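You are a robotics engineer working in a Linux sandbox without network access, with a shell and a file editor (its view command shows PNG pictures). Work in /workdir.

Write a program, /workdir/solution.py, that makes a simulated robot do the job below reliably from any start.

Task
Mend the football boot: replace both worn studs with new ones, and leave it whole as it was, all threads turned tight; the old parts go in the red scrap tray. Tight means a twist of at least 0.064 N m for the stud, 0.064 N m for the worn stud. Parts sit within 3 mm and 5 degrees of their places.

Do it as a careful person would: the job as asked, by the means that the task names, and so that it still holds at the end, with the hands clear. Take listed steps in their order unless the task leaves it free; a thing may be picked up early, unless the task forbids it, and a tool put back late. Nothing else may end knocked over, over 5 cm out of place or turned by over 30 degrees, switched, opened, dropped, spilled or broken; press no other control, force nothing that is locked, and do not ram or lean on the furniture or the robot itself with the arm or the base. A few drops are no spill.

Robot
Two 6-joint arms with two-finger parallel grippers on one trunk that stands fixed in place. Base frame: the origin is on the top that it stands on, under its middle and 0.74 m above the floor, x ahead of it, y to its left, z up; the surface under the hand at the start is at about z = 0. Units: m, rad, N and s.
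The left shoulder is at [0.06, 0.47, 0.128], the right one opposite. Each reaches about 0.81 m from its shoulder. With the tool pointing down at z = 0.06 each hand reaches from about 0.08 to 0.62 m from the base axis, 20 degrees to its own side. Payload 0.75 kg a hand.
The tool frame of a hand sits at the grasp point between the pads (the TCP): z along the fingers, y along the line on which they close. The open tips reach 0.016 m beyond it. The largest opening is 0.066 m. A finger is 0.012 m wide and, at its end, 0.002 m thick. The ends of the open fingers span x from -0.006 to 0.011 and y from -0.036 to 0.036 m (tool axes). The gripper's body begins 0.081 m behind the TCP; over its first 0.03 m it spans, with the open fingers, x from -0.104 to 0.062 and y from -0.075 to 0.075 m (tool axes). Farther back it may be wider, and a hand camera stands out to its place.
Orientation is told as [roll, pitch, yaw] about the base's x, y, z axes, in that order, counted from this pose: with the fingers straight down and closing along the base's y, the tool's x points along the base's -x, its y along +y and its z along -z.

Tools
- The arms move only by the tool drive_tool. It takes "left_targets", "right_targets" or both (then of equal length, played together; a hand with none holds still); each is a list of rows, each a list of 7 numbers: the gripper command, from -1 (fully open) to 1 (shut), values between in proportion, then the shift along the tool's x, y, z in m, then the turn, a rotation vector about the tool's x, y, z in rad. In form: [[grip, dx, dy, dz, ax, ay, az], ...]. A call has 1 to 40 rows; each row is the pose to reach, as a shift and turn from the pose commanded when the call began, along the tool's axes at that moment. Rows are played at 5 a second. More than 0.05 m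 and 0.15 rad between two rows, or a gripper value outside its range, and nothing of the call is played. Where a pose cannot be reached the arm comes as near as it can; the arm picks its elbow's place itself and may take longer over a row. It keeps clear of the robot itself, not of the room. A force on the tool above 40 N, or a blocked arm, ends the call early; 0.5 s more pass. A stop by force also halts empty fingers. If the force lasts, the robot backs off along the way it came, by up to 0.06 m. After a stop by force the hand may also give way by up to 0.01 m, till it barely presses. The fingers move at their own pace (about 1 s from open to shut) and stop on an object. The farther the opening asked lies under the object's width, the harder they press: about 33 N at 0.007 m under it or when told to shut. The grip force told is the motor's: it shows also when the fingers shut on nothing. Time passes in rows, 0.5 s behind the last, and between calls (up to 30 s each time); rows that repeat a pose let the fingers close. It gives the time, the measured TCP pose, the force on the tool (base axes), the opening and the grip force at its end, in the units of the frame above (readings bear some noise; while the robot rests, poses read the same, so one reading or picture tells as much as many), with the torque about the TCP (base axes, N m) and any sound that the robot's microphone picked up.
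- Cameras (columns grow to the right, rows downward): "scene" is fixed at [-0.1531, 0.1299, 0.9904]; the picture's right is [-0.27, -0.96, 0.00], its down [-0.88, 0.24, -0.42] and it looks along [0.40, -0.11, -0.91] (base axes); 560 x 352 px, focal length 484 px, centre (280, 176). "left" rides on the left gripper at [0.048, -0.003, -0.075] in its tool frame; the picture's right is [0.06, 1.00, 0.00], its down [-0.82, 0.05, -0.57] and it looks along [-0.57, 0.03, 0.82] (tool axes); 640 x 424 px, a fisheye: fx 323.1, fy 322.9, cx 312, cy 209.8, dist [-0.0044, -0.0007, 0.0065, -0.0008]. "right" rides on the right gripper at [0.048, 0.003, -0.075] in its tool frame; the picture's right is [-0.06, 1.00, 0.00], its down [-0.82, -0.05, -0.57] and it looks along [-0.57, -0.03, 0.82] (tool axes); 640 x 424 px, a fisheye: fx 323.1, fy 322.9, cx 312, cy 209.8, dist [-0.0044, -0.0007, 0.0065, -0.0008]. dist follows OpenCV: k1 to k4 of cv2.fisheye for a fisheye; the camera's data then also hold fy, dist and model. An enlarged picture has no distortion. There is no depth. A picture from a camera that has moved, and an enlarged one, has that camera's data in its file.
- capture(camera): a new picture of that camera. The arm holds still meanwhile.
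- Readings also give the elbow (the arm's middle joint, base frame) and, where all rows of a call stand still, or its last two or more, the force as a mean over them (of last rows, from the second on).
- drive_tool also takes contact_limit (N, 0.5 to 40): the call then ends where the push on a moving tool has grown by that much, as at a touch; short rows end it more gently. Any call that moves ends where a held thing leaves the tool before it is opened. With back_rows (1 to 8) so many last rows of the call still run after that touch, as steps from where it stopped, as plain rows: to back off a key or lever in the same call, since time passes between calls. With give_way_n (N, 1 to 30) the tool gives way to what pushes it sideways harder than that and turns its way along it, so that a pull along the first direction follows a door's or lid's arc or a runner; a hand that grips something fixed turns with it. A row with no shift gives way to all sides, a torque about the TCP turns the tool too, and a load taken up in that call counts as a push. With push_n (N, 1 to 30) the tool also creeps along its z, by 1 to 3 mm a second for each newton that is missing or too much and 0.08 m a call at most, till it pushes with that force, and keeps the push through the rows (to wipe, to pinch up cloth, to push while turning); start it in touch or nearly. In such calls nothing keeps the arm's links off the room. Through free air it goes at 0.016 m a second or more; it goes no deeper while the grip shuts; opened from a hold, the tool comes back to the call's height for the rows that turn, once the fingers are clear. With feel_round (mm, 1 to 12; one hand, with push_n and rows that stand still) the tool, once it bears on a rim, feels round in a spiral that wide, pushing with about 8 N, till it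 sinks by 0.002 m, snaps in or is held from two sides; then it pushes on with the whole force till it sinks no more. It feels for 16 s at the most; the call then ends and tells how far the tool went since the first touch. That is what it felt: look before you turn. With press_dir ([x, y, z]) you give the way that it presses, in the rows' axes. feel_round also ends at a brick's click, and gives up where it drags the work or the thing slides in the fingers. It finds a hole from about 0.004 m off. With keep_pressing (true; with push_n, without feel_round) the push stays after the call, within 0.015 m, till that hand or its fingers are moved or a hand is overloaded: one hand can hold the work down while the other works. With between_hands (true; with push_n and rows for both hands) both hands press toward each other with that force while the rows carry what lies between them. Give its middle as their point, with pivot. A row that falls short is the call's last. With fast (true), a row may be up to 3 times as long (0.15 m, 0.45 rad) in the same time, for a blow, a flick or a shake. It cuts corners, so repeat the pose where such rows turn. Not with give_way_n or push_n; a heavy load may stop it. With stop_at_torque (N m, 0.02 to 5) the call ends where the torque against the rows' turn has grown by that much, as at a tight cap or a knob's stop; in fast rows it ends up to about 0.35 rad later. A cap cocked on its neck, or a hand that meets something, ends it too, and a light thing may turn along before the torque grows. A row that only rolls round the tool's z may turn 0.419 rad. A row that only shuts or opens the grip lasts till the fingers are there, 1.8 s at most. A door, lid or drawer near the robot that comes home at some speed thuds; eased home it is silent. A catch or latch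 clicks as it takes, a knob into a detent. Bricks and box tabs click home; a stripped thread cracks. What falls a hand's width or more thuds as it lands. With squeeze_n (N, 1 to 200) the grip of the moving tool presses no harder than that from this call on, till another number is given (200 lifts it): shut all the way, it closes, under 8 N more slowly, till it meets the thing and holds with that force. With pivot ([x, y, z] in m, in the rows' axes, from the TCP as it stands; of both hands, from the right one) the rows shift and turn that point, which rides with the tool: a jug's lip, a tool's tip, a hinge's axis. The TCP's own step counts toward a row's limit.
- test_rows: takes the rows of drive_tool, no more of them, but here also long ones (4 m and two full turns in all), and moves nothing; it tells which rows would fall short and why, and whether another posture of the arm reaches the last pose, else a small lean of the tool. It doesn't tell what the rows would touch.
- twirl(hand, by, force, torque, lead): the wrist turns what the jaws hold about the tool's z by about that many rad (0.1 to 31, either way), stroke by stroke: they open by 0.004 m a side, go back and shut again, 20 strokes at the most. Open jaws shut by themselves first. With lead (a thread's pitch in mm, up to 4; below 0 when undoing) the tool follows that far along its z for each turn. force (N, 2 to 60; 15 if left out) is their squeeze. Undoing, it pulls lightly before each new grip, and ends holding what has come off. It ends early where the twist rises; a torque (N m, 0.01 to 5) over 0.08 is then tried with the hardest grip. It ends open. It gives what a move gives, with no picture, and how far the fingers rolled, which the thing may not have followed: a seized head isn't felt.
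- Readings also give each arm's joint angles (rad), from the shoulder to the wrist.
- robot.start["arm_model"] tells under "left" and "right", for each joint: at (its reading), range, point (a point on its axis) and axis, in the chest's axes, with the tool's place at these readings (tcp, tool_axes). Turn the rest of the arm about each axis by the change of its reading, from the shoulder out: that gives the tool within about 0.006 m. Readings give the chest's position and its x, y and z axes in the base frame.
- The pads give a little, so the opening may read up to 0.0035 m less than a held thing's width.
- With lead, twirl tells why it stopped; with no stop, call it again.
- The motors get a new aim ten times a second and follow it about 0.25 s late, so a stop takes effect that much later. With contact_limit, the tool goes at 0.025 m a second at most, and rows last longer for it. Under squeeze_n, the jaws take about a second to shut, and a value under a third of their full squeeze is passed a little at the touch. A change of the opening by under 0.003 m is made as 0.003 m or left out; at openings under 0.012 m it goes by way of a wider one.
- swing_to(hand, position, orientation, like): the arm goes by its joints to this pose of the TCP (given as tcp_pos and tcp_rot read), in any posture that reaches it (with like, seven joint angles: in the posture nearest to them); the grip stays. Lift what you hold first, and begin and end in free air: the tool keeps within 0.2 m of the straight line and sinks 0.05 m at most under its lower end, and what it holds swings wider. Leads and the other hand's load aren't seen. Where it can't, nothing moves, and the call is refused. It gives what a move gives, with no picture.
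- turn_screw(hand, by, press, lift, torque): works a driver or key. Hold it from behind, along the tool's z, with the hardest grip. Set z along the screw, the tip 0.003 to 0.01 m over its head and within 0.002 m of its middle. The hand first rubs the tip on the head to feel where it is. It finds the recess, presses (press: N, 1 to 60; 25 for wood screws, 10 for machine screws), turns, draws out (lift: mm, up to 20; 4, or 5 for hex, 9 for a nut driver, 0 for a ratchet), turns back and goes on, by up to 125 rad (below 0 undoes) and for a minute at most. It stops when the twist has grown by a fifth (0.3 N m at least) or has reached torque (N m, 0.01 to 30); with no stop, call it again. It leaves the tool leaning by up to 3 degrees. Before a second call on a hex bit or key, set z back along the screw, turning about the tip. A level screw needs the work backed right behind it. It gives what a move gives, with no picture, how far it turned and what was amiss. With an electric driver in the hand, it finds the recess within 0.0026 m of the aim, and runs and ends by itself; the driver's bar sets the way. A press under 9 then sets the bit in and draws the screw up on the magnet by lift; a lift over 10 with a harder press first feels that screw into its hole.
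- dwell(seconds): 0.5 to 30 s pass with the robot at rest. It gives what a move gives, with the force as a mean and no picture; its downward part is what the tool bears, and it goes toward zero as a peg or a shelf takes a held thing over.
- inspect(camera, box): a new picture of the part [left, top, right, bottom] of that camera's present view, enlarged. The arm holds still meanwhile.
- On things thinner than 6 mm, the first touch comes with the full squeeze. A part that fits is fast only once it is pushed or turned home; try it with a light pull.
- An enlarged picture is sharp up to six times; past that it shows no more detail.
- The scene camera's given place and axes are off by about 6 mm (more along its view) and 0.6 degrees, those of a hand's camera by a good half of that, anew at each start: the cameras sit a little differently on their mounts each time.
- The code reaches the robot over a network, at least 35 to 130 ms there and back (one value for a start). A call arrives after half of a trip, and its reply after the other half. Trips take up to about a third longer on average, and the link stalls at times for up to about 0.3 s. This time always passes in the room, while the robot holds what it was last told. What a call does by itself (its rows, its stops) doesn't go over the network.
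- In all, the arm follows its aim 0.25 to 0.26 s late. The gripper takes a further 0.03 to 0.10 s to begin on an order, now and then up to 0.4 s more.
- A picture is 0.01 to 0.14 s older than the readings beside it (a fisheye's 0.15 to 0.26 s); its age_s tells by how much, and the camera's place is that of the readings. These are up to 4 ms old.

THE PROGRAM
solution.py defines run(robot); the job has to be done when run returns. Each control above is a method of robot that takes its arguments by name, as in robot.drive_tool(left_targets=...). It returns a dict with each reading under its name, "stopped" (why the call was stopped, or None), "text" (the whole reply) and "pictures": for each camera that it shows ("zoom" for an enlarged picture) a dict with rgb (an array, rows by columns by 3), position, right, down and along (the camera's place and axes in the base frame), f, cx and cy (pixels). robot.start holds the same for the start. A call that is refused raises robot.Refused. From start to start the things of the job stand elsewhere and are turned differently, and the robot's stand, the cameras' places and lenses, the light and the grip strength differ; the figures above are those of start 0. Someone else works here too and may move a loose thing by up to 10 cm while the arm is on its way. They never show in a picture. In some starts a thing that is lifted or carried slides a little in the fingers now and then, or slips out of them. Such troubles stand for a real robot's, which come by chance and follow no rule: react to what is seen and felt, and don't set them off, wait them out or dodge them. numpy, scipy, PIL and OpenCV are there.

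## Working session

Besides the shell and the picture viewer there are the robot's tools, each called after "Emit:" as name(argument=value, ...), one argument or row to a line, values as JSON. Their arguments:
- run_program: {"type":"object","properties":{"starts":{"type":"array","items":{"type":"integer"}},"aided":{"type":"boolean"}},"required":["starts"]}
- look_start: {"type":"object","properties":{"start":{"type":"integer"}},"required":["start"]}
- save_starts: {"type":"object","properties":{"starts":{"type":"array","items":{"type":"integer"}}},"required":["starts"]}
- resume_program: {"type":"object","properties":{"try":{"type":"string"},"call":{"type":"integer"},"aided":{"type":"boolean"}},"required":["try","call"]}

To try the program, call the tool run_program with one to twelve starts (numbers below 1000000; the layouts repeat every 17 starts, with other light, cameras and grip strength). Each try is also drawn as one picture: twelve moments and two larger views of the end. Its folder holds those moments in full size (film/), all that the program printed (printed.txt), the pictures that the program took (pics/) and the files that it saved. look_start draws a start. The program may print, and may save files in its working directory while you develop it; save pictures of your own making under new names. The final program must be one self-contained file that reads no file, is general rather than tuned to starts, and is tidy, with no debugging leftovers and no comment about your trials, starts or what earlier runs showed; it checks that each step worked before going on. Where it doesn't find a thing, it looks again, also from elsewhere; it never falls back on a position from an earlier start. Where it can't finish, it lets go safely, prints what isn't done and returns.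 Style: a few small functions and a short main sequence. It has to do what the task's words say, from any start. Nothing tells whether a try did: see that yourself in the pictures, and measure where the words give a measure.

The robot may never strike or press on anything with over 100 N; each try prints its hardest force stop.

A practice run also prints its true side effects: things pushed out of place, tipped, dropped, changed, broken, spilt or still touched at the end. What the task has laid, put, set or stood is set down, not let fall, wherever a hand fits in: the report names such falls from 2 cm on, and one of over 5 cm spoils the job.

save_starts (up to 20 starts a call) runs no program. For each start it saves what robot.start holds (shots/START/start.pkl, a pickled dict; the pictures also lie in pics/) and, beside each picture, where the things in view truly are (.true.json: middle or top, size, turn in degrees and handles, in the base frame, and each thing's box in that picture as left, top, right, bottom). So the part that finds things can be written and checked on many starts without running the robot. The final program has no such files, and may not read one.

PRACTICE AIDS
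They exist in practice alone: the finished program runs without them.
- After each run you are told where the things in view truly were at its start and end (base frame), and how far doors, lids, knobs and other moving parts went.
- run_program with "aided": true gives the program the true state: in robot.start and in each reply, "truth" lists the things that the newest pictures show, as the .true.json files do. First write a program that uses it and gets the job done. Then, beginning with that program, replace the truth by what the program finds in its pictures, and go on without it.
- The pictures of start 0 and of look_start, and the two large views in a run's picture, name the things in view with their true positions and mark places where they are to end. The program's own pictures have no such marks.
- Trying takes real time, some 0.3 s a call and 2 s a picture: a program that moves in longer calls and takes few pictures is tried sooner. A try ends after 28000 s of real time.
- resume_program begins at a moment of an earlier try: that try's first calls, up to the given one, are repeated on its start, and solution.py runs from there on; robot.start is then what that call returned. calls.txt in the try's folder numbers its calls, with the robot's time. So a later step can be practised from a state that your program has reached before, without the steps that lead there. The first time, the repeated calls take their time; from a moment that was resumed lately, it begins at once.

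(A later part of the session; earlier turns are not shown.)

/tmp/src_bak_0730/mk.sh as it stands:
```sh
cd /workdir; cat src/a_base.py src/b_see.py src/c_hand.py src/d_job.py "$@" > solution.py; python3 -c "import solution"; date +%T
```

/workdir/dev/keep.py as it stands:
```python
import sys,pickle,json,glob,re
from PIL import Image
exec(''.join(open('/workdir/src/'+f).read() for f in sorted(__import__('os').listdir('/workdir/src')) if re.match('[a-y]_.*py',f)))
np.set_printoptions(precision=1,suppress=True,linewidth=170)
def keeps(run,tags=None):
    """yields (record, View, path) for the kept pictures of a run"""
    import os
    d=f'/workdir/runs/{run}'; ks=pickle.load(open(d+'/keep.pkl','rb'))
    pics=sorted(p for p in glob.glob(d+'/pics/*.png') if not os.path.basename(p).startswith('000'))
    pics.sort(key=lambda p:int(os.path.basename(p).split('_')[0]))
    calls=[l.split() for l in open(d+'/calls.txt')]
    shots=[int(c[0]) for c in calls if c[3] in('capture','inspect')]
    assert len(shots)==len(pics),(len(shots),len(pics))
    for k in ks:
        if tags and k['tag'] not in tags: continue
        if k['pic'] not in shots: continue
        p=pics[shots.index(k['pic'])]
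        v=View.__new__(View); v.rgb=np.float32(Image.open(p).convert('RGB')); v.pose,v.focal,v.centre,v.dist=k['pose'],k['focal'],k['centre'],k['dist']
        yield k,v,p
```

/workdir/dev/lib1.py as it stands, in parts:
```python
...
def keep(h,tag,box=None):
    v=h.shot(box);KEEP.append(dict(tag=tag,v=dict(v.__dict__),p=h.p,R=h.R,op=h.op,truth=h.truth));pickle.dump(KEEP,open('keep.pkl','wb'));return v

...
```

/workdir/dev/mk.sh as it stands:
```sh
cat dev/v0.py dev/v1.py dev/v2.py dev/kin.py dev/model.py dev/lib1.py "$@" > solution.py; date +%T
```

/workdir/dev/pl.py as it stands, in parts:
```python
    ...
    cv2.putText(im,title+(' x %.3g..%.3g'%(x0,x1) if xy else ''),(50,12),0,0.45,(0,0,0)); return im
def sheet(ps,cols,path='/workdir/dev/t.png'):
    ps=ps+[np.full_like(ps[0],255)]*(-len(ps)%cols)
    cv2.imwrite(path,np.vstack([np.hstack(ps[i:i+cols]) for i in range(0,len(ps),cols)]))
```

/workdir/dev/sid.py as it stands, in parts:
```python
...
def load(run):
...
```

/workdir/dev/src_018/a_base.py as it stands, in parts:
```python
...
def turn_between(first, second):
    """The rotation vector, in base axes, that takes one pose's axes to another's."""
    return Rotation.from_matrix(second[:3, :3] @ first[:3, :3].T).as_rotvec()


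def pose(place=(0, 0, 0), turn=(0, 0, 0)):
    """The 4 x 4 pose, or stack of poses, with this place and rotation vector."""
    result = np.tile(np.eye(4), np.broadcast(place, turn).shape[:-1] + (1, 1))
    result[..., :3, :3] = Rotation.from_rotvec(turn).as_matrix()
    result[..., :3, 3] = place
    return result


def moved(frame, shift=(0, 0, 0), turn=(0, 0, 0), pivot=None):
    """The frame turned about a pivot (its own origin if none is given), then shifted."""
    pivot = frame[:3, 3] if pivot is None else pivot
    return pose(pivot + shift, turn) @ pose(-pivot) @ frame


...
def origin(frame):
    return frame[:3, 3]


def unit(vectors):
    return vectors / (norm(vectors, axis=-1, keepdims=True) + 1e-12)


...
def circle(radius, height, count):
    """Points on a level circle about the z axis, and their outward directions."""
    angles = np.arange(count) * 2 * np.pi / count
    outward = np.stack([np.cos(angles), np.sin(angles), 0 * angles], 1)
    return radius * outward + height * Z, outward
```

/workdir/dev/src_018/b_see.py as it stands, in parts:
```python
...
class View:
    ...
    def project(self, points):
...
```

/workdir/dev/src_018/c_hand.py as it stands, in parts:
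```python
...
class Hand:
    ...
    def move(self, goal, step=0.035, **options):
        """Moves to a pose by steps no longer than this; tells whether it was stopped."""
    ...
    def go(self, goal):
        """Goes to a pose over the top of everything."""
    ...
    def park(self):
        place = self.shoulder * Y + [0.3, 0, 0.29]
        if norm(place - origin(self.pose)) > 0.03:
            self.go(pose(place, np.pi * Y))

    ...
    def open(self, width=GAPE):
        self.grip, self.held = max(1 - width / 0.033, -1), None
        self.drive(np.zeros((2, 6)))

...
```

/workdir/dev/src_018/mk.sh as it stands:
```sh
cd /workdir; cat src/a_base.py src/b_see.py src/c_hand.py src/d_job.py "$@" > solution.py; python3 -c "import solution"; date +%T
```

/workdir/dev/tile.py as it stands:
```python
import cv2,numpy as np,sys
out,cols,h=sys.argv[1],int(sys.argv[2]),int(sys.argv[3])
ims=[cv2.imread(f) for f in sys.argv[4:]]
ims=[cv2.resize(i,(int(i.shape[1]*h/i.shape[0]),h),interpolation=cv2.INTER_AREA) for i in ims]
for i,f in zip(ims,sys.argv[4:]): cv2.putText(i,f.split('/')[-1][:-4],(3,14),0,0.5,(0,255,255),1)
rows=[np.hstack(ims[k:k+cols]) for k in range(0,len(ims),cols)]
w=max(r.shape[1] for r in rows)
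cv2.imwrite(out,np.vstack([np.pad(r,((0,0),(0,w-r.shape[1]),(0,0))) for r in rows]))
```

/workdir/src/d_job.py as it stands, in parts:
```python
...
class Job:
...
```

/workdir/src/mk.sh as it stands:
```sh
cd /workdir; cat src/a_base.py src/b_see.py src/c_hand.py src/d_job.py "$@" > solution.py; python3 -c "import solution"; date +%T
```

```bash
cd /workdir && cat > dev/x4.py <<'E'
PLAY = np.array([0.003, 0.017, 0.009, 0.004, 0.004, 0.004])
def jac(h, tip):
    wrist = origin(h.pose) - h.length * h.read[:3, 2]; arm = wrist - h.shoulder
    level = unit(np.cross(arm, Z))
    elbow = h.shoulder + arm / 2 + np.cross(level, unit(arm)) * np.sqrt(max(h.link ** 2 - arm @ arm / 4, 1e-4))
    axes = np.array([Z, level, level, level, np.cross(level, Z), Z]); pts = np.array([h.shoulder, h.shoulder, elbow, wrist, wrist, wrist])
    return np.c_[np.cross(axes, tip - pts), axes].T
def miss(a, b): return np.r_[origin(b) - origin(a), turn_between(a, b)]
def step(h, goal):
    h.move(goal, step=0.008)
    h.lead = np.clip(h.lead + np.linalg.solve(jac(h, origin(h.pose)), miss(h.pose, goal)), -PLAY, PLAY)
def settle(h, goal, v, its=10):
    errs = []; leads = []
    for k in range(its + 1):
        m = miss(h.pose, goal); errs.append(m.copy()); leads.append(h.lead)
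        if k == its or (norm(m[:2]) < 0.0006 and abs(m[2]) < 0.0015 and norm(m[3:]) < 0.03): break
        m[2] *= abs(m[2]) > 0.0012
        if v == 0:
            step(h, moved(h.pose, m[:3], 0.7 * m[3:])); continue
        J = jac(h, origin(h.pose)); a = np.linalg.solve(J, m); n = np.linalg.solve(J, np.r_[0, 0, 0, J[3:, 1]])
        if abs(a[1] / n[1]) < 0.022: a = a - n * a[1] / n[1]
        need = np.abs(np.tanh(a / (0.25 * PLAY)))
        a = a + (0, 0.5, 0.8)[v - 1] * need * (np.sign(a) * PLAY - h.lead) * [1, 1, 1, 1, 1, 0]
        c = J @ a
        step(h, moved(h.pose, c[:3], c[3:]))
    return errs
def _run(robot):
    job = Job(robot); h = job.right; job.left.park(); h.lead = np.zeros(6)
    rng = np.random.default_rng(int(robot.start['right_tcp_pos'][0] * 1e4))
    data = []
    for slack in (0.005, 0.025, 0.07, 1):
        for r in np.arange(0.56, 0.3, -0.002):
            goal = pose(h.shoulder * [1, 1, 0] + r * np.array([np.cos(1.0), np.sin(1.0), 0]) + 0.205 * Z, 1.0 * Z) @ pose(turn=np.pi * Y)
            if h.slack(goal) > slack: break
        if slack == 1: goal = pose([0.33, -0.42, 0.09], np.pi * Y)
        h.go(goal)
        for k in range(6):
            for v in rng.permutation(4):
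                step(h, moved(goal, rng.normal(0, 0.003, 3) + 0.018 * Z)) if slack > 0.01 else step(h, moved(goal, rng.normal(0, 0.003, 3) + [-0.006, -0.009, 0.018]))
                data.append(dict(slack=slack, v=v, kind='far', errs=settle(h, goal, v)))
                g2 = moved(h.pose, rng.normal(0, 0.0011, 3))
                data.append(dict(slack=slack, v=v, kind='near', errs=settle(h, g2, v)))
    pickle.dump(data, open('settle.pkl', 'wb'))
E
sh src/mk.sh src/z_dbg.py dev/x4.py
cat > dev/sa.py <<'E'
import pickle,glob,numpy as np,sys
np.set_printoptions(precision=1,suppress=True,linewidth=200)
D=[d for f in glob.glob(f'/workdir/runs/{sys.argv[1]}_*/settle.pkl') for d in pickle.load(open(f,'rb'))]
ok=lambda m,a=0.0006,z=0.0015:np.linalg.norm(m[:2])<a and abs(m[2])<z and np.linalg.norm(m[3:])<0.03
for kind in('far','near'):
  for sl in sorted({d['slack'] for d in D}):
    for v in sorted({d['v'] for d in D}):
        E=[np.array(d['errs']) for d in D if (d['kind'],d['slack'],d['v'])==(kind,sl,v)]
        low=np.array([e[1:,2].max(initial=0) for e in E])*1e3
        loose=[next((k for k,m in enumerate(e) if ok(m,0.0012,0.0018)),11) for e in E]
        R=np.array([np.linalg.norm(e[-1,3:]) for e in E])*1e3
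        print(kind,sl,v,'its %.1f'%np.mean([len(e)-1 for e in E]),'conv %.2f'%np.mean([ok(e[-1]) for e in E]),'| loose its %.1f max %d'%(np.mean(loose),max(loose)),'| below goal med %.1f p90 %.1f max %.1f'%(np.median(low),np.percentile(low,90),low.max()),'rot %.0f/%.0f'%(np.median(R),R.max()))
    print()
E
```

```text
10:15:33
```

Emit:
run_program(
  starts=[16,0,5,1],
  aided=true,
)

```text
start 16: the program ran to its end; ended at 1182 s after 1066 calls; force stops 0; side effects: none; picture: runs/021_start16/film.png
truly, at the start (base frame, m): football boot middle [0.371, 0.052, 0.074], turned -65.0 degrees; stud middle [0.288, -0.186, 0.037], turned -76.0 degrees; stud middle [0.432, -0.031, 0.154], turned -65.0 degrees; stud middle [0.339, 0.054, 0.154], turned -65.0 degrees; stud middle [0.3, -0.235, 0.037], turned -76.0 degrees; stud middle [0.32, 0.1, 0.154], turned -65.0 degrees; stud middle [0.369, 0.123, 0.154], turned -65.0 degrees; worn stud middle [0.394, -0.048, 0.152], turned -65.0 degrees; worn stud middle [0.39, 0.077, 0.152], turned -65.0 degrees; red scrap tray top [0.315, 0.336, 0.004], turned -110.0 degrees; stud block middle [0.294, -0.211, 0.015], turned -76.0 degrees; red scrap tray middle [0.315, 0.336, 0.013], turned -110.0 degrees
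truly, at the end (base frame, m): football boot middle [0.371, 0.052, 0.074], turned -65.0 degrees; stud middle [0.288, -0.186, 0.037], turned -76.0 degrees; stud middle [0.432, -0.031, 0.154], turned -65.0 degrees; stud middle [0.339, 0.054, 0.154], turned -65.0 degrees; stud middle [0.3, -0.235, 0.037], turned -76.0 degrees; stud middle [0.32, 0.1, 0.154], turned -65.0 degrees; stud middle [0.369, 0.123, 0.154], turned -65.0 degrees; worn stud middle [0.394, -0.048, 0.152], turned -65.0 degrees; worn stud middle [0.39, 0.077, 0.152], turned -65.0 degrees; red scrap tray top [0.315, 0.336, 0.004], turned -110.0 degrees; stud block middle [0.294, -0.211, 0.015], turned -76.0 degrees; red scrap tray middle [0.315, 0.336, 0.013], turned -110.0 degrees
real 1046 s

start 0: the program ran to its end; ended at 958 s after 894 calls; force stops 0; side effects: none; picture: runs/021_start0/film.png
truly, at the start (base frame, m): football boot middle [0.199, -0.017, 0.074], turned -52.0 degrees; stud middle [0.292, -0.234, 0.037], turned -74.0 degrees; stud middle [0.277, -0.083, 0.154], turned -52.0 degrees; stud middle [0.167, -0.022, 0.154], turned -52.0 degrees; stud middle [0.305, -0.282, 0.037], turned -74.0 degrees; stud middle [0.138, 0.019, 0.154], turned -52.0 degrees; stud middle [0.181, 0.052, 0.154], turned -52.0 degrees; worn stud middle [0.244, -0.109, 0.152], turned -52.0 degrees; worn stud middle [0.212, 0.013, 0.152], turned -52.0 degrees; red scrap tray top [0.323, 0.265, 0.004], turned -69.0 degrees; stud block middle [0.298, -0.258, 0.015], turned -74.0 degrees; red scrap tray middle [0.323, 0.265, 0.013], turned -69.0 degrees
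truly, at the end (base frame, m): football boot middle [0.199, -0.017, 0.074], turned -52.0 degrees; stud middle [0.292, -0.234, 0.037], turned -74.0 degrees; stud middle [0.277, -0.083, 0.154], turned -52.0 degrees; stud middle [0.167, -0.022, 0.154], turned -52.0 degrees; stud middle [0.305, -0.282, 0.037], turned -74.0 degrees; stud middle [0.138, 0.019, 0.154], turned -52.0 degrees; stud middle [0.181, 0.052, 0.154], turned -52.0 degrees; worn stud middle [0.244, -0.109, 0.152], turned -52.0 degrees; worn stud middle [0.212, 0.013, 0.152], turned -52.0 degrees; red scrap tray top [0.323, 0.265, 0.004], turned -69.0 degrees; stud block middle [0.298, -0.258, 0.015], turned -74.0 degrees; red scrap tray middle [0.323, 0.265, 0.013], turned -69.0 degrees
real 863 s

start 5: the program ran to its end; ended at 1155 s after 1082 calls; force stops 0; side effects: none; picture: runs/021_start5/film.png
truly, at the start (base frame, m): football boot middle [0.216, -0.001, 0.074], turned -116.0 degrees; stud middle [0.333, -0.236, 0.037], turned -84.0 degrees; stud middle [0.191, -0.101, 0.154], turned -116.0 degrees; stud middle [0.197, 0.024, 0.154], turned -116.0 degrees; stud middle [0.338, -0.285, 0.037], turned -84.0 degrees; stud middle [0.221, 0.068, 0.154], turned -116.0 degrees; stud middle [0.269, 0.045, 0.154], turned -116.0 degrees; worn stud middle [0.153, -0.083, 0.152], turned -116.0 degrees; worn stud middle [0.247, 0.0, 0.152], turned -116.0 degrees; red scrap tray top [0.298, 0.235, 0.004], turned -62.0 degrees; red scrap tray middle [0.298, 0.235, 0.013], turned -62.0 degrees; stud block middle [0.336, -0.26, 0.015], turned -84.0 degrees
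truly, at the end (base frame, m): football boot middle [0.216, -0.001, 0.074], turned -116.0 degrees; stud middle [0.333, -0.236, 0.037], turned -84.0 degrees; stud middle [0.191, -0.101, 0.154], turned -116.0 degrees; stud middle [0.197, 0.024, 0.154], turned -116.0 degrees; stud middle [0.338, -0.285, 0.037], turned -84.0 degrees; stud middle [0.221, 0.068, 0.154], turned -116.0 degrees; stud middle [0.269, 0.045, 0.154], turned -116.0 degrees; worn stud middle [0.153, -0.083, 0.152], turned -116.0 degrees; worn stud middle [0.247, 0.0, 0.152], turned -116.0 degrees; red scrap tray top [0.298, 0.235, 0.004], turned -62.0 degrees; stud block middle [0.336, -0.26, 0.015], turned -84.0 degrees; red scrap tray middle [0.298, 0.235, 0.013], turned -62.0 degrees
real 1034 s

start 1: the program ran to its end; ended at 965 s after 920 calls; force stops 0; side effects: none; picture: runs/021_start1/film.png
truly, at the start (base frame, m): football boot middle [0.239, 0.048, 0.074], turned -77.0 degrees; stud middle [0.172, -0.201, 0.037], turned -124.0 degrees; stud middle [0.282, -0.046, 0.154], turned -77.0 degrees; stud middle [0.209, 0.056, 0.154], turned -77.0 degrees; stud middle [0.145, -0.243, 0.037], turned -124.0 degrees; stud middle [0.2, 0.106, 0.154], turned -77.0 degrees; stud middle [0.252, 0.118, 0.154], turned -77.0 degrees; worn stud middle [0.241, -0.055, 0.152], turned -77.0 degrees; worn stud middle [0.263, 0.069, 0.152], turned -77.0 degrees; red scrap tray top [0.151, 0.268, 0.004], turned -89.0 degrees; stud block middle [0.159, -0.222, 0.015], turned -124.0 degrees; red scrap tray middle [0.151, 0.268, 0.013], turned -89.0 degrees
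truly, at the end (base frame, m): football boot middle [0.239, 0.048, 0.074], turned -77.0 degrees; stud middle [0.172, -0.201, 0.037], turned -124.0 degrees; stud middle [0.282, -0.046, 0.154], turned -77.0 degrees; stud middle [0.209, 0.056, 0.154], turned -77.0 degrees; stud middle [0.145, -0.243, 0.037], turned -124.0 degrees; stud middle [0.2, 0.106, 0.154], turned -77.0 degrees; stud middle [0.252, 0.118, 0.154], turned -77.0 degrees; worn stud middle [0.241, -0.055, 0.152], turned -77.0 degrees; worn stud middle [0.263, 0.069, 0.152], turned -77.0 degrees; red scrap tray top [0.151, 0.268, 0.004], turned -89.0 degrees; stud block middle [0.159, -0.222, 0.015], turned -124.0 degrees; red scrap tray middle [0.151, 0.268, 0.013], turned -89.0 degrees
real 890 s
```

```bash
cd /workdir && python3 dev/sa.py 021
```

```text
far 0.005 0 its 6.7 conv 0.67 | loose its 3.8 max 11 | below goal med 2.5 p90 4.6 max 5.6 rot 5/11
far 0.005 1 its 6.4 conv 0.71 | loose its 3.7 max 7 | below goal med 2.5 p90 5.9 max 6.5 rot 8/23
far 0.005 2 its 6.2 conv 0.92 | loose its 3.7 max 11 | below goal med 2.3 p90 5.3 max 7.7 rot 7/28
far 0.005 3 its 4.5 conv 0.88 | loose its 2.3 max 7 | below goal med 1.1 p90 4.8 max 10.1 rot 6/19

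far 0.025 0 its 7.5 conv 0.50 | loose its 4.3 max 11 | below goal med 4.9 p90 9.9 max 11.0 rot 4/17
far 0.025 1 its 7.0 conv 0.67 | loose its 4.1 max 10 | below goal med 2.9 p90 6.9 max 12.2 rot 9/21
far 0.025 2 its 5.8 conv 0.79 | loose its 2.7 max 7 | below goal med 3.7 p90 6.8 max 7.8 rot 11/26
far 0.025 3 its 3.6 conv 0.92 | loose its 2.2 max 5 | below goal med 0.7 p90 4.0 max 6.6 rot 9/20

far 0.07 0 its 5.9 conv 0.75 | loose its 3.7 max 9 | below goal med 2.5 p90 4.1 max 7.2 rot 5/11
far 0.07 1 its 5.4 conv 0.79 | loose its 2.9 max 9 | below goal med 1.0 p90 3.1 max 5.5 rot 7/21
far 0.07 2 its 3.4 conv 0.96 | loose its 2.2 max 6 | below goal med 1.1 p90 3.1 max 4.1 rot 11/25
far 0.07 3 its 3.8 conv 0.92 | loose its 1.7 max 4 | below goal med 0.3 p90 2.1 max 3.4 rot 11/19

far 1 0 its 4.8 conv 0.92 | loose its 2.3 max 4 | below goal med 0.8 p90 2.3 max 3.4 rot 7/11
far 1 1 its 4.7 conv 1.00 | loose its 2.9 max 6 | below goal med 0.7 p90 1.5 max 3.7 rot 8/22
far 1 2 its 4.0 conv 1.00 | loose its 2.0 max 3 | below goal med 0.8 p90 1.9 max 2.9 rot 6/21
far 1 3 its 4.3 conv 0.92 | loose its 1.9 max 3 | below goal med 1.8 p90 3.1 max 4.3 rot 18/24

near 0.005 0 its 5.1 conv 0.79 | loose its 2.2 max 11 | below goal med 2.4 p90 6.9 max 10.6 rot 4/13
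near 0.005 1 its 4.1 conv 0.88 | loose its 1.5 max 5 | below goal med 1.1 p90 3.8 max 5.8 rot 4/21
near 0.005 2 its 4.0 conv 0.83 | loose its 1.4 max 5 | below goal med 1.1 p90 3.8 max 6.7 rot 4/16
near 0.005 3 its 4.4 conv 0.88 | loose its 0.8 max 3 | below goal med 1.4 p90 5.4 max 6.1 rot 6/23

near 0.025 0 its 3.9 conv 0.83 | loose its 1.8 max 8 | below goal med 0.3 p90 3.7 max 5.4 rot 3/10
near 0.025 1 its 4.3 conv 0.79 | loose its 1.0 max 4 | below goal med 0.3 p90 2.7 max 4.1 rot 3/12
near 0.025 2 its 4.4 conv 0.92 | loose its 1.5 max 5 | below goal med 1.3 p90 2.6 max 3.5 rot 5/18
near 0.025 3 its 3.0 conv 0.92 | loose its 1.1 max 4 | below goal med 0.7 p90 2.5 max 4.3 rot 5/12

near 0.07 0 its 5.2 conv 0.71 | loose its 1.3 max 11 | below goal med 1.4 p90 3.3 max 3.8 rot 2/8
near 0.07 1 its 5.4 conv 0.88 | loose its 1.8 max 5 | below goal med 1.0 p90 2.6 max 3.1 rot 4/11
near 0.07 2 its 4.0 conv 0.92 | loose its 0.8 max 3 | below goal med 0.3 p90 1.6 max 2.6 rot 4/23
near 0.07 3 its 2.4 conv 1.00 | loose its 0.9 max 5 | below goal med 0.2 p90 1.5 max 1.9 rot 4/12

near 1 0 its 4.1 conv 0.92 | loose its 1.4 max 11 | below goal med 0.7 p90 2.3 max 3.1 rot 3/7
near 1 1 its 3.7 conv 0.96 | loose its 1.4 max 7 | below goal med 0.8 p90 1.4 max 2.7 rot 6/18
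near 1 2 its 3.0 conv 1.00 | loose its 0.7 max 2 | below goal med 0.3 p90 1.7 max 2.0 rot 6/16
near 1 3 its 2.9 conv 0.92 | loose its 0.7 max 4 | below goal med 0.2 p90 0.9 max 1.7 rot 5/20
```

```bash
cd /workdir; grep -n "??" runs/018_start14/log.txt | cut -c1-200 | head -3; n=$(grep -n "??" runs/018_start14/log.txt | head -1 | cut -d: -f1); sed -n "$((n-22)),$((n+3))p" runs/018_start14/log.txt | cut -c1-190; echo; for r in runs/018_*; do awk '/begin loosen/{f=1} /done loosen/{f=0; print ""} f&&/seated/{printf "%s ", $4}' $r/log.txt; done
```

```text
217:[964 #761] ?? TROUBLE ('no stud shows in the socket',) [('f', ([263.,  33.,  74.]), -140.0, 0), ('w', ([150., 234.,  13.]), -140.0, 34), ('w', ([287.,  21., 157.]), -146.0, 0), ('s', ([ 182., -195
224:[985 #777] ?? TROUBLE ('no stud shows in the socket',) [('f', ([263.,  33.,  74.]), -140.0, 0), ('w', ([150., 234.,  13.]), -140.0, 34), ('w', ([287.,  21., 157.]), -146.0, 0), ('s', ([ 182., -195
231:[1004 #792] ?? TROUBLE ('no stud shows in the socket',) [('f', ([263.,  33.,  74.]), -140.0, 0), ('w', ([150., 234.,  13.]), -140.0, 34), ('w', ([287.,  21., 157.]), -146.0, 0), ('s', ([ 182., -19
[840 #667]    level l n199 b5 d[-0. -0.] slant[-0.2  1.1] rise-1.2 -> [262.   30.3] -139.4 | tool in it [-16.3  27.1 170.4] ax[ 0.  -0.4] yaw-0.6
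[841 #669]    seated h2.5 spin-2.4 q0.92 raw [-0.2 -0.   0.4] ax[-0.1  0. ] yaw-0.0 [('w', ([292.,  20., 155.]), -143.0, 0)]
[850 #675]    stroke 6 calls f12 op12.5/12.5 twist -0.03/0.04 F[0.5, -0.2, -0.3]/[0.3, -0.1, 0.2] end err [-0.3  0.3 -0.8] 
[857 #679]    stroke 4 calls f12 op12.5/12.5 twist 0.01/0.03 F[0.0, -0.2, -2.1]/[1.6, -4.2, 3.8] end err [0.2 0.5 0.2] 
[864 #683]    stroke 4 calls f12 op12.5/12.5 twist 0.02/0.05 F[0.1, 0.7, -0.5]/[0.4, -0.8, 0.2] end err [-0.4 -0.2 -0.4] 
[866 #685]    level l n216 b6 d[-0. -0.] slant[-0.2  1.1] rise-1.1 -> [261.9  30.4] -139.4 | tool in it [-15.4  28.4 172.1] ax[-0.  0.] yaw-2.1
[867 #687]    seated h3.3 spin-3.4 q0.93 raw [-0.2  0.   0.4] ax[-0.2  0. ] yaw-0.0 [('w', ([292.,  20., 156.]), -144.0, 0)]
[876 #693]    stroke 6 calls f12 op12.5/12.5 twist 0.04/0.03 F[0.4, 0.2, -0.4]/[0.4, -0.1, 0.0] end err [ 0.8  0.5 -0.5] 
[883 #697]    stroke 4 calls f12 op12.5/12.5 twist 0.02/0.01 F[1.1, -1.4, -0.5]/[2.4, -1.8, 0.5] end err [0.3 0.1 0.8] 
[891 #702]    stroke 5 calls f12 op12.5/12.5 twist -0.01/-0.01 F[0.2, -1.5, 0.3]/[1.8, -1.7, -0.1] end err [ 0.8  0.1 -2.9] 
[892 #704]    level l n215 b5 d[ 0. -0.] slant[-0.2  1.1] rise-1.4 -> [261.8  30.6] -139.3 | tool in it [-14.3  27.9 175. ] ax[ 0.1 -0. ] yaw-3.2
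[894 #706]    seated h4.1 spin-3.9 q0.93 raw [-0.2  0.   0.4] ax[-0.2  0. ] yaw0.0 [('w', ([292.,  20., 156.]), -144.0, 0)]
[903 #712]    stroke 6 calls f12 op12.5/12.5 twist 0.05/0.02 F[2.3, -4.2, 0.2]/[3.4, -5.6, 0.1] end err [-0.8 -1.1  0.5] 
[916 #722]    stroke 10 calls f12 op12.5/12.5 twist -0.01/0.03 F[-0.6, 1.0, 1.8]/[-1.0, 2.0, 3.7] end err [-0.9 -0.  -0.3] 
[923 #726]    stroke 4 calls f12 op12.5/12.5 twist -0.00/0.04 F[0.0, 1.3, 0.7]/[-0.2, 2.1, 1.1] end err [-1.   0.4 -0.5] 
[924 #728]    level l n218 b5 d[ 0. -0.] slant[-0.2  1.1] rise-1.4 -> [261.7  30.4] -139.3 | tool in it [-15.7  28.8 173.5] ax[-0.3  0.1] yaw-3.7
[926 #730]    seated h5.0 spin-5.2 q0.93 raw [-0.1  0.5  0.2] ax[-0.2 -0. ] yaw-0.0 [('w', ([292.,  20., 157.]), -146.0, 0)]
[939 #740]    stroke 10 calls f12 op12.5/12.5 twist 0.01/-0.01 F[0.5, -1.1, 0.5]/[3.0, -3.9, 1.4] end err [-1.3  0.3  0. ] 
[952 #750]    stroke 10 calls f12 op12.5/12.5 twist -0.01/0.01 F[1.1, -2.4, -0.2]/[1.1, -1.5, -0.1] end err [-1.3 -0.9 -0. ] 
[962 #757]    stroke 7 calls f12 op12.5/12.5 twist 0.01/-0.01 F[1.4, -2.0, 0.0]/[0.2, 0.0, -0.9] end err [ 1.7  1.1 -2.4] 
[963 #759]    level l n206 b5 d[-0. -0.] slant[-0.2  1.1] rise-1.2 -> [262.   30.7] -139.2 | tool in it [-12.3  27.7 176.2] ax[0.2 0.3] yaw-5.0
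[964 #761]    stud fit failed, share 0.15
[964 #761] ?? TROUBLE ('no stud shows in the socket',) [('f', ([263.,  33.,  74.]), -140.0, 0), ('w', ([150., 234.,  13.]), -140.0, 34), ('w', ([287.,  21., 157.]), -146.0, 0), ('s', ([ 182.
[971 #766] == begin loosen
[976 #770]    find_boot [262.  32.   0.] ax[0. 0.] yaw-138.0
[976 #770]    level l n315 b6 d[0.1 0.4] slant[0.2 1. ] rise-1.6 -> [262.6  31.6] -138.8 | tool in it [ 28.9  -4.5 274.1] ax[0.3 1.4] yaw89.3

h-0.3 h0.4 h1.0 h2.0 h2.8 h3.5 h4.4 h5.7 h5.1 
h0.5 h0.3 h1.0 h1.8 h2.7 h3.4 h4.4 h4.7 
h0.3 h0.5 h1.0 h1.9 h2.8 h3.6 h4.4 h5.8 h5.6 
h0.2 h0.2 h1.3 h1.9 h2.8 h3.5 h4.4 h4.8 h5.6 h5.2 
h0.3 h0.6 h1.2 h2.1 h2.8 h3.5 h4.5 h4.5 
h0.3 h0.3 h0.9 h1.7 h2.7 h3.4 h4.1 h5.4 h5.3 
h0.3 h0.2 h1.1 h1.9 h2.6 h3.4 h4.2 h4.4 h5.2 h4.8 
h0.2 h0.3 h0.9 h1.8 h2.6 h3.3 h4.3 h5.7 h5.0 
h0.7 h0.5 h1.2 h2.0 h2.8 h3.6 h4.4 h5.3 h5.7 h5.9 
h-0.1 h0.1 h0.9 h1.6 h2.5 h3.3 h4.1 h5.0 seat, 702, h0.6 h-0.0 h0.7 h1.6 h2.4 h3.1 h4.0 h3.2 h3.9 h4.8 h1.2 h0.9 h1.2 h2.2 h2.9 h3.6 h4.4 h5.1 h5.8 h5.6 
h0.2 h0.4 h1.0 h1.8 h2.6 h3.5 h4.3 h5.2 h4.8 
h0.8 h0.5 h1.0 h1.8 h2.5 h3.3 h3.9 h4.2 
h0.2 h0.5 h1.1 h2.0 h2.8 h3.7 h4.3 h5.5 h4.3 
h0.7 h0.3 h0.8 h1.6 h2.5 h3.1 h4.2 h5.5 h5.5 
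h0.6 h0.1 h0.9 h2.1 h2.7 h3.3 h4.3 h5.4 h5.3 
h0.5 h0.8 h1.2 h1.9 h2.9 h3.6 h4.3 h4.4 
h0.1 h0.5 h1.1 h1.9 h2.4 h3.3 h4.3 h4.3 
```

```bash
cd /workdir && awk '/begin insert/{f=1} f{print} /done tighten/{exit}' runs/018_start2/log.txt | cut -c1-200
```

```text
[443 #350] == begin insert
[448 #354]    find_boot [198.   6.   0.] ax[0. 0.] yaw-61.5
[448 #354]    level r n288 b6 d[ 0.3 -0.6] slant[-0.5  1.9] rise3.0 -> [202.9   6.4] -62.2 | tool in it [ 30.6  -2.5 296.9] ax[0.9 0.3] yaw90.7
[448 #354]    sockets n.wnnn
[450 #356]    held [-0.2  0.3 20. ] ax[-0.2  0. ] yaw-0.0 op12.0 q0.92 in boot [ 30.6  -2.1 277. ] ax[-0.9 -0.1] yaw90.7 [('s', ([219., -29., 283.]), -90.0, 1)]
[455 #360]    level r n81 b2 d[-0.1  0.9] slant[0.4 2. ] rise1.3 -> [204.7   5.5] -61.7 | tool in it [ 99.  -23.2 206.9] ax[-1.2  0.5] yaw119.4
[456 #362]    held [-0.2  0.7 20.3] ax[-0.3 -0. ] yaw0.2 op12.0 q0.89 in boot [ 98.  -23.3 186.6] ax[ 1.1 -0.3] yaw119.3 [('s', ([233., -98., 193.]), -61.0, 1)]
[460 #365]    settle 3 its err [-0.3  1.  -0.4] [-0.4  0.  -0.2] F[-0.8, -1.3, 0.2] slack96.5
[461 #367]    level r n73 b3 d[-0.  0.] slant[0.4 2. ] rise1.3 -> [204.7   5. ] -61.6 | tool in it [102.3 -20.9 187.6] ax[-0.5  0.4] yaw120.3
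[472 #377]    settle 10 its err [-0.5 -0.5 -0.4] [-0.1  0.   0.1] F[1.8, 3.5, 1.2] slack100.3
[473 #379]    level r n56 b2 d[0. 0.] slant[0.4 2. ] rise1.2 -> [204.3   4.9] -61.5 | tool in it [101.8 -20.3 179.6] ax[-0.3  0.3] yaw119.9
[474 #381]    held [-0.1  0.6 20.1] ax[-0.1  0.1] yaw0.0 op12.0 q0.86 in boot [101.3 -20.5 159.6] ax[ 0.2 -0.2] yaw119.9 [('s', ([ 237., -100.,  166.]), -61.0, 1)]
[487 #393]    settle 12 its err [ 0.2 -0.6  0.6] [ 0.   0.1 -0.3] F[0.1, 1.3, 0.3] slack100.8
[490 #396]    lower 3 its err [ 0.3  0.9 -0.1] F[-0.2, 0.5, 5.5]
[491 #398]    level r n47 b2 d[-0.  0.] slant[0.4 2. ] rise1.3 -> [204.3   4.5] -61.4 | tool in it [101.9 -21.4 172.7] ax[ 0.2 -0.1] yaw120.2
[492 #400]    held [-1.   0.7 20.2] ax[ 0.8 -0.3] yaw-0.0 op12.0 q0.81 in boot [100.9 -20.8 152.4] ax[ 0.5 -0.5] yaw120.2 [('s', ([ 237., -100.,  159.]), -60.0, 0)]
[494 #401]    released at [234.4 -95.2 172.5] ax[ 0.  -0.1] yaw58.9 [-0.7, -0.2, -0.2]
[496 #402] == done insert [('f', ([206.,  -1.,  74.]), -61.0, 0), ('w', ([248., 219.,  13.]), -52.0, 34), ('w', ([223.,  25., 152.]), -61.0, 0), ('s', ([ 242., -266.,   15.]), -92.0, 0), ('r', ([253.,
[500 #406]    find_boot [200.   8.   0.] ax[0. 0.] yaw-61.5
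[500 #406]    level r n317 b6 d[ 0.1 -0.7] slant[-0.3  1.8] rise2.9 -> [203.    7.1] -62.3 | tool in it [ 33.3   0.8 297.9] ax[0.2 0.1] yaw91.1
[500 #406]    sockets nnwnnn
[500 #406] == begin tighten
[503 #409]    find_boot [200.   6.   0.] ax[0. 0.] yaw-61.5
[503 #409]    level r n316 b6 d[-0.  -0.2] slant[-0.5  1.9] rise3.2 -> [203.    6.1] -62.2 | tool in it [ 27.5   3.8 279.2] ax[ 1.1 -0.7] yaw90.1
[503 #409]    sockets nnwnnn
[511 #414]    level r n204 b6 d[-0.5  0.3] slant[-0.2  2.3] rise1.7 -> [203.8   4.1] -61.7 | tool in it [ 99.  -22.5 214.9] ax[-0.7 -0.1] yaw179.7
[512 #416]    seated h5.3 spin-179.5 q0.81 raw [ 0.2 -0.1 -0.5] ax[-0.2 -0.1] yaw0.0 [('s', ([ 237., -100.,  159.]), -60.0, 0)]
[515 #419]    level r n194 b6 d[ 0.2 -0. ] slant[-0.2  2.2] rise1.8 -> [203.9   3.9] -61.6 | tool in it [101.2 -20.7 199.6] ax[-0.4  0.5] yaw-179.8
[516 #421]    seated h5.1 spin-179.5 q0.81 raw [ 0.1 -0.1 -0.4] ax[-0.1  0.1] yaw0.0 [('s', ([ 237., -100.,  159.]), -60.0, 0)]
[518 #423]    settle 2 its err [-0.8  0.8 -0.6] [-0.2  0.3 -0. ] F[0.0, -1.8, 0.8] slack96.1
[520 #425]    level r n188 b6 d[-0.  -0.1] slant[-0.3  2.2] rise1.9 -> [203.8   4. ] -61.6 | tool in it [102.2 -20.9 192.1] ax[-0.   0.4] yaw-179.5
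[530 #435]    settle 10 its err [0.7 0.7 0.9] [ 0.3 -0.2  0.1] F[-0.8, -0.5, -0.5] slack103.4
[531 #437]    level r n165 b5 d[ 0. -0.] slant[-0.3  2.2] rise2.1 -> [203.8   3.4] -61.5 | tool in it [100.4 -21.6 176.4] ax[ 0.1 -0.3] yaw-179.6
[544 #447]    stroke 10 calls f12 op12.5/12.5 twist 0.04/-0.06 F[3.0, 4.2, 0.7]/[0.2, 4.4, -1.2] end err [ 1.1  0.9 -0.7] 
[558 #457]    stroke 10 calls f12 op12.5/12.5 twist -0.02/-0.00 F[1.3, -0.4, 0.2]/[1.4, 2.3, 2.4] end err [1.3 0.5 1.3] 
[571 #467]    stroke 10 calls f12 op12.5/12.5 twist -0.03/-0.00 F[0.0, 0.5, 2.5]/[0.5, -2.3, 4.3] end err [-0.1 -1.4  1.2] 
[572 #469]    level r n175 b6 d[0. 0.] slant[-0.3  2.1] rise1.9 -> [203.5   3.3] -61.6 | tool in it [100.  -19.7 171.5] ax[-0.4  0.1] yaw-179.6
[574 #471]    seated h4.3 spin-178.9 q0.87 raw [ 0.1 -0.  -0.2] ax[-0.1  0.1] yaw0.0 [('s', ([ 236., -100.,  158.]), -60.0, 0)]
[586 #480]    stroke 9 calls f12 op12.5/12.5 twist 0.03/-0.04 F[-0.1, -0.5, 0.9]/[2.0, 1.9, 0.2] end err [ 0.1 -0.3 -0.3] 
[593 #484]    stroke 4 calls f12 op12.5/12.5 twist -0.01/-0.03 F[2.3, 3.1, 0.0]/[1.7, 2.9, 0.4] end err [-0.4 -0.8 -1.1] 
[602 #490]    stroke 6 calls f12 op12.5/12.5 twist -0.02/-0.03 F[1.8, 4.4, 2.2]/[2.5, 4.8, 0.4] end err [ 1.  -0.5  0.3] 
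[603 #492]    level r n172 b6 d[ 0. -0.] slant[-0.3  2.1] rise2.1 -> [203.5   3. ] -61.7 | tool in it [100.  -21.3 172.2] ax[-0.2  0.1] yaw-179.2
[605 #494]    seated h3.5 spin-178.0 q0.87 raw [ 0.1 -0.  -0.1] ax[-0.1  0.1] yaw-0.0 [('s', ([ 236., -100.,  157.]), -59.0, 0)]
[614 #500]    stroke 6 calls f12 op12.5/12.5 twist 0.03/-0.06 F[2.6, 4.1, 1.2]/[1.1, 3.9, 0.5] end err [-1.   1.5 -0.3] 
[623 #506]    stroke 6 calls f12 op12.5/12.5 twist -0.02/-0.02 F[1.2, 2.7, 1.9]/[1.5, 2.2, -0.1] end err [ 1.4 -1.2 -0.5] 
[636 #516]    stroke 10 calls f12 op12.5/12.5 twist 0.00/-0.05 F[0.1, 0.3, 0.7]/[2.0, 3.8, 2.4] end err [0.8 1.  2. ] 
[638 #518]    level r n163 b5 d[-0.  0.] slant[-0.3  2.1] rise2.1 -> [203.3   3. ] -61.8 | tool in it [101.6 -22.  169.5] ax[ 0.2 -0.2] yaw-178.5
[639 #520]    seated h2.6 spin-176.1 q0.89 raw [ 0.  -0.  -0.1] ax[-0.1  0.1] yaw0.0 [('s', ([ 236., -101.,  156.]), -57.0, 0)]
[649 #526]    stroke 6 calls f12 op12.5/12.5 twist 0.01/-0.05 F[-0.2, -1.3, 0.1]/[-0.7, -0.6, 0.3] end err [-0.3 -0.  -0.7] 
[657 #531]    stroke 5 calls f12 op12.5/12.5 twist -0.05/0.02 F[0.8, 0.7, 0.8]/[0.7, -0.6, 2.0] end err [ 0.  -1.6 -0.8] 
[670 #541]    stroke 10 calls f12 op12.5/12.5 twist -0.00/-0.03 F[1.6, 1.2, 0.0]/[-0.4, 1.5, 0.0] end err [-0.3  0.5 -0.1] 
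[671 #543]    level r n153 b5 d[-0.  0.] slant[-0.3  2.2] rise1.9 -> [203.1   2.5] -62.0 | tool in it [101.2 -20.2 170.8] ax[ 0.1 -0.1] yaw-176.3
[672 #545]    seated h2.0 spin-175.3 q0.86 raw [ 0.2 -0.  -0.3] ax[-0.1  0. ] yaw0.0 [('s', ([ 235., -101.,  156.]), -56.0, 0)]
[686 #555]    stroke 10 calls f12 op12.5/12.5 twist 0.02/-0.02 F[2.2, 2.0, 0.7]/[1.1, 3.9, 1.1] end err [-0.6 -0.2 -1.5] 
[697 #563]    stroke 8 calls f12 op12.5/12.5 twist -0.03/-0.04 F[2.0, 2.4, 0.4]/[1.9, 3.7, 0.7] end err [ 2.2 -0.   0.4] 
[706 #569]    stroke 6 calls f12 op12.5/12.5 twist 0.01/-0.01 F[-1.0, -1.8, 0.2]/[-0.5, -1.1, 0.2] end err [-0.6  0.2 -0.5] 
[707 #571]    level r n148 b5 d[ 0. -0.] slant[-0.3  2.1] rise1.8 -> [202.9   2.2] -62.2 | tool in it [101.2 -19.9 170.5] ax[0.1 0. ] yaw-175.5
[708 #573]    seated h1.1 spin-174.0 q0.84 raw [ 0.1 -0.1 -0.2] ax[-0.1  0. ] yaw0.0 [('s', ([ 235., -101.,  155.]), -55.0, 0)]
[722 #583]    stroke 10 calls f12 op12.5/12.5 twist -0.02/-0.02 F[0.9, 3.4, -0.1]/[0.8, 1.1, 0.1] end err [-0.7 -1.5 -1. ] 
[730 #588]    stroke 5 calls f12 op12.5/12.5 twist 0.02/-0.01 F[1.6, 3.1, 0.2]/[1.9, 3.5, 0.9] end err [ 0.9 -0.7 -0.1] 
[736 #592]    !! drive_tool stopped in row 6 (right hand): the torque grew by the amount asked; the commanded pose is now the measured one []
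[738 #594]    stroke 6 calls f12 op12.5/12.5 twist -0.01/0.07 F[1.4, 3.4, -1.4]/[0.3, 1.0, 1.4] end err [-0.8  0.3 -0. ] STOP
[740 #596]    level r n144 b5 d[ 0. -0.] slant[-0.3  2.1] rise2.0 -> [202.7   1.7] -62.2 | tool in it [101.3 -19.9 169.3] ax[-0.   0.3] yaw-174.2
[741 #598]    seated h0.5 spin163.6 q0.84 raw [ 0.1  0.1 -0.3] ax[-0.2 -0. ] yaw-0.0 [('s', ([ 234., -102.,  154.]), -18.0, 0)]
[747 #603]    !! drive_tool stopped in row 3 (right hand): the torque grew by the amount asked; the commanded pose is now the measured one []
[749 #605]    stroke 7 calls f25 op12.0/12.0 twist -0.02/0.01 F[3.1, 2.6, 1.2]/[0.1, 0.2, -0.8] end err [-1.4  0.3 -0.3] STOP
[750 #607]    level r n166 b5 d[-0.  0.] slant[-0.3  2.1] rise2.0 -> [203.   2.] -62.3 | tool in it [102.1 -20.2 169.3] ax[-0.1  0.1] yaw163.5
[752 #609]    seated h0.6 spin163.6 q0.81 raw [ 0.2  0.  -0.4] ax[-0.2  0. ] yaw-0.0 [('s', ([ 234., -102.,  154.]), -18.0, 0)]
[754 #610] == done tighten [('f', ([205.,  -3.,  74.]), -62.0, 0), ('w', ([248., 219.,  13.]), -52.0, 34), ('w', ([222.,  23., 152.]), -62.0, 0), ('s', ([ 242., -266.,   15.]), -92.0, 0), ('r', ([253.
```

```bash
cd /workdir
cat > /tmp/p.py <<'E'
exec(open('/workdir/dev/keep.py').read())
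ims=[]
for r in sorted(glob.glob('/workdir/runs/017_*')):
    r=r.split('/')[-1]
    for k,v,p in keeps(r,['stray']):
        t=k['truth']; im=np.uint8(v.rgb[...,::-1]).copy(); c=v.project(np.array(t['centre']))
        cv2.circle(im,tuple(int(x) for x in c),30,(0,255,255),1); cv2.putText(im,f"{r} tilt{t['tilt']}",(5,20),0,0.6,(0,255,255),2)
        ims.append(im)
print(len(ims)); ims+=[ims[0]*0]*(-len(ims)%3)
cv2.imwrite('/workdir/dev/t.png',np.vstack([np.hstack(ims[i:i+3]) for i in range(0,len(ims),3)]))
E
python3 /tmp/p.py; python3 dev/tile.py dev/t2.png 4 300 $(for i in 0 1 2 3 4 5 6 7 8 9 10 11 12 13 14 15; do ls shots/$i/pics/*scene.png; done)
```

```text
9
```

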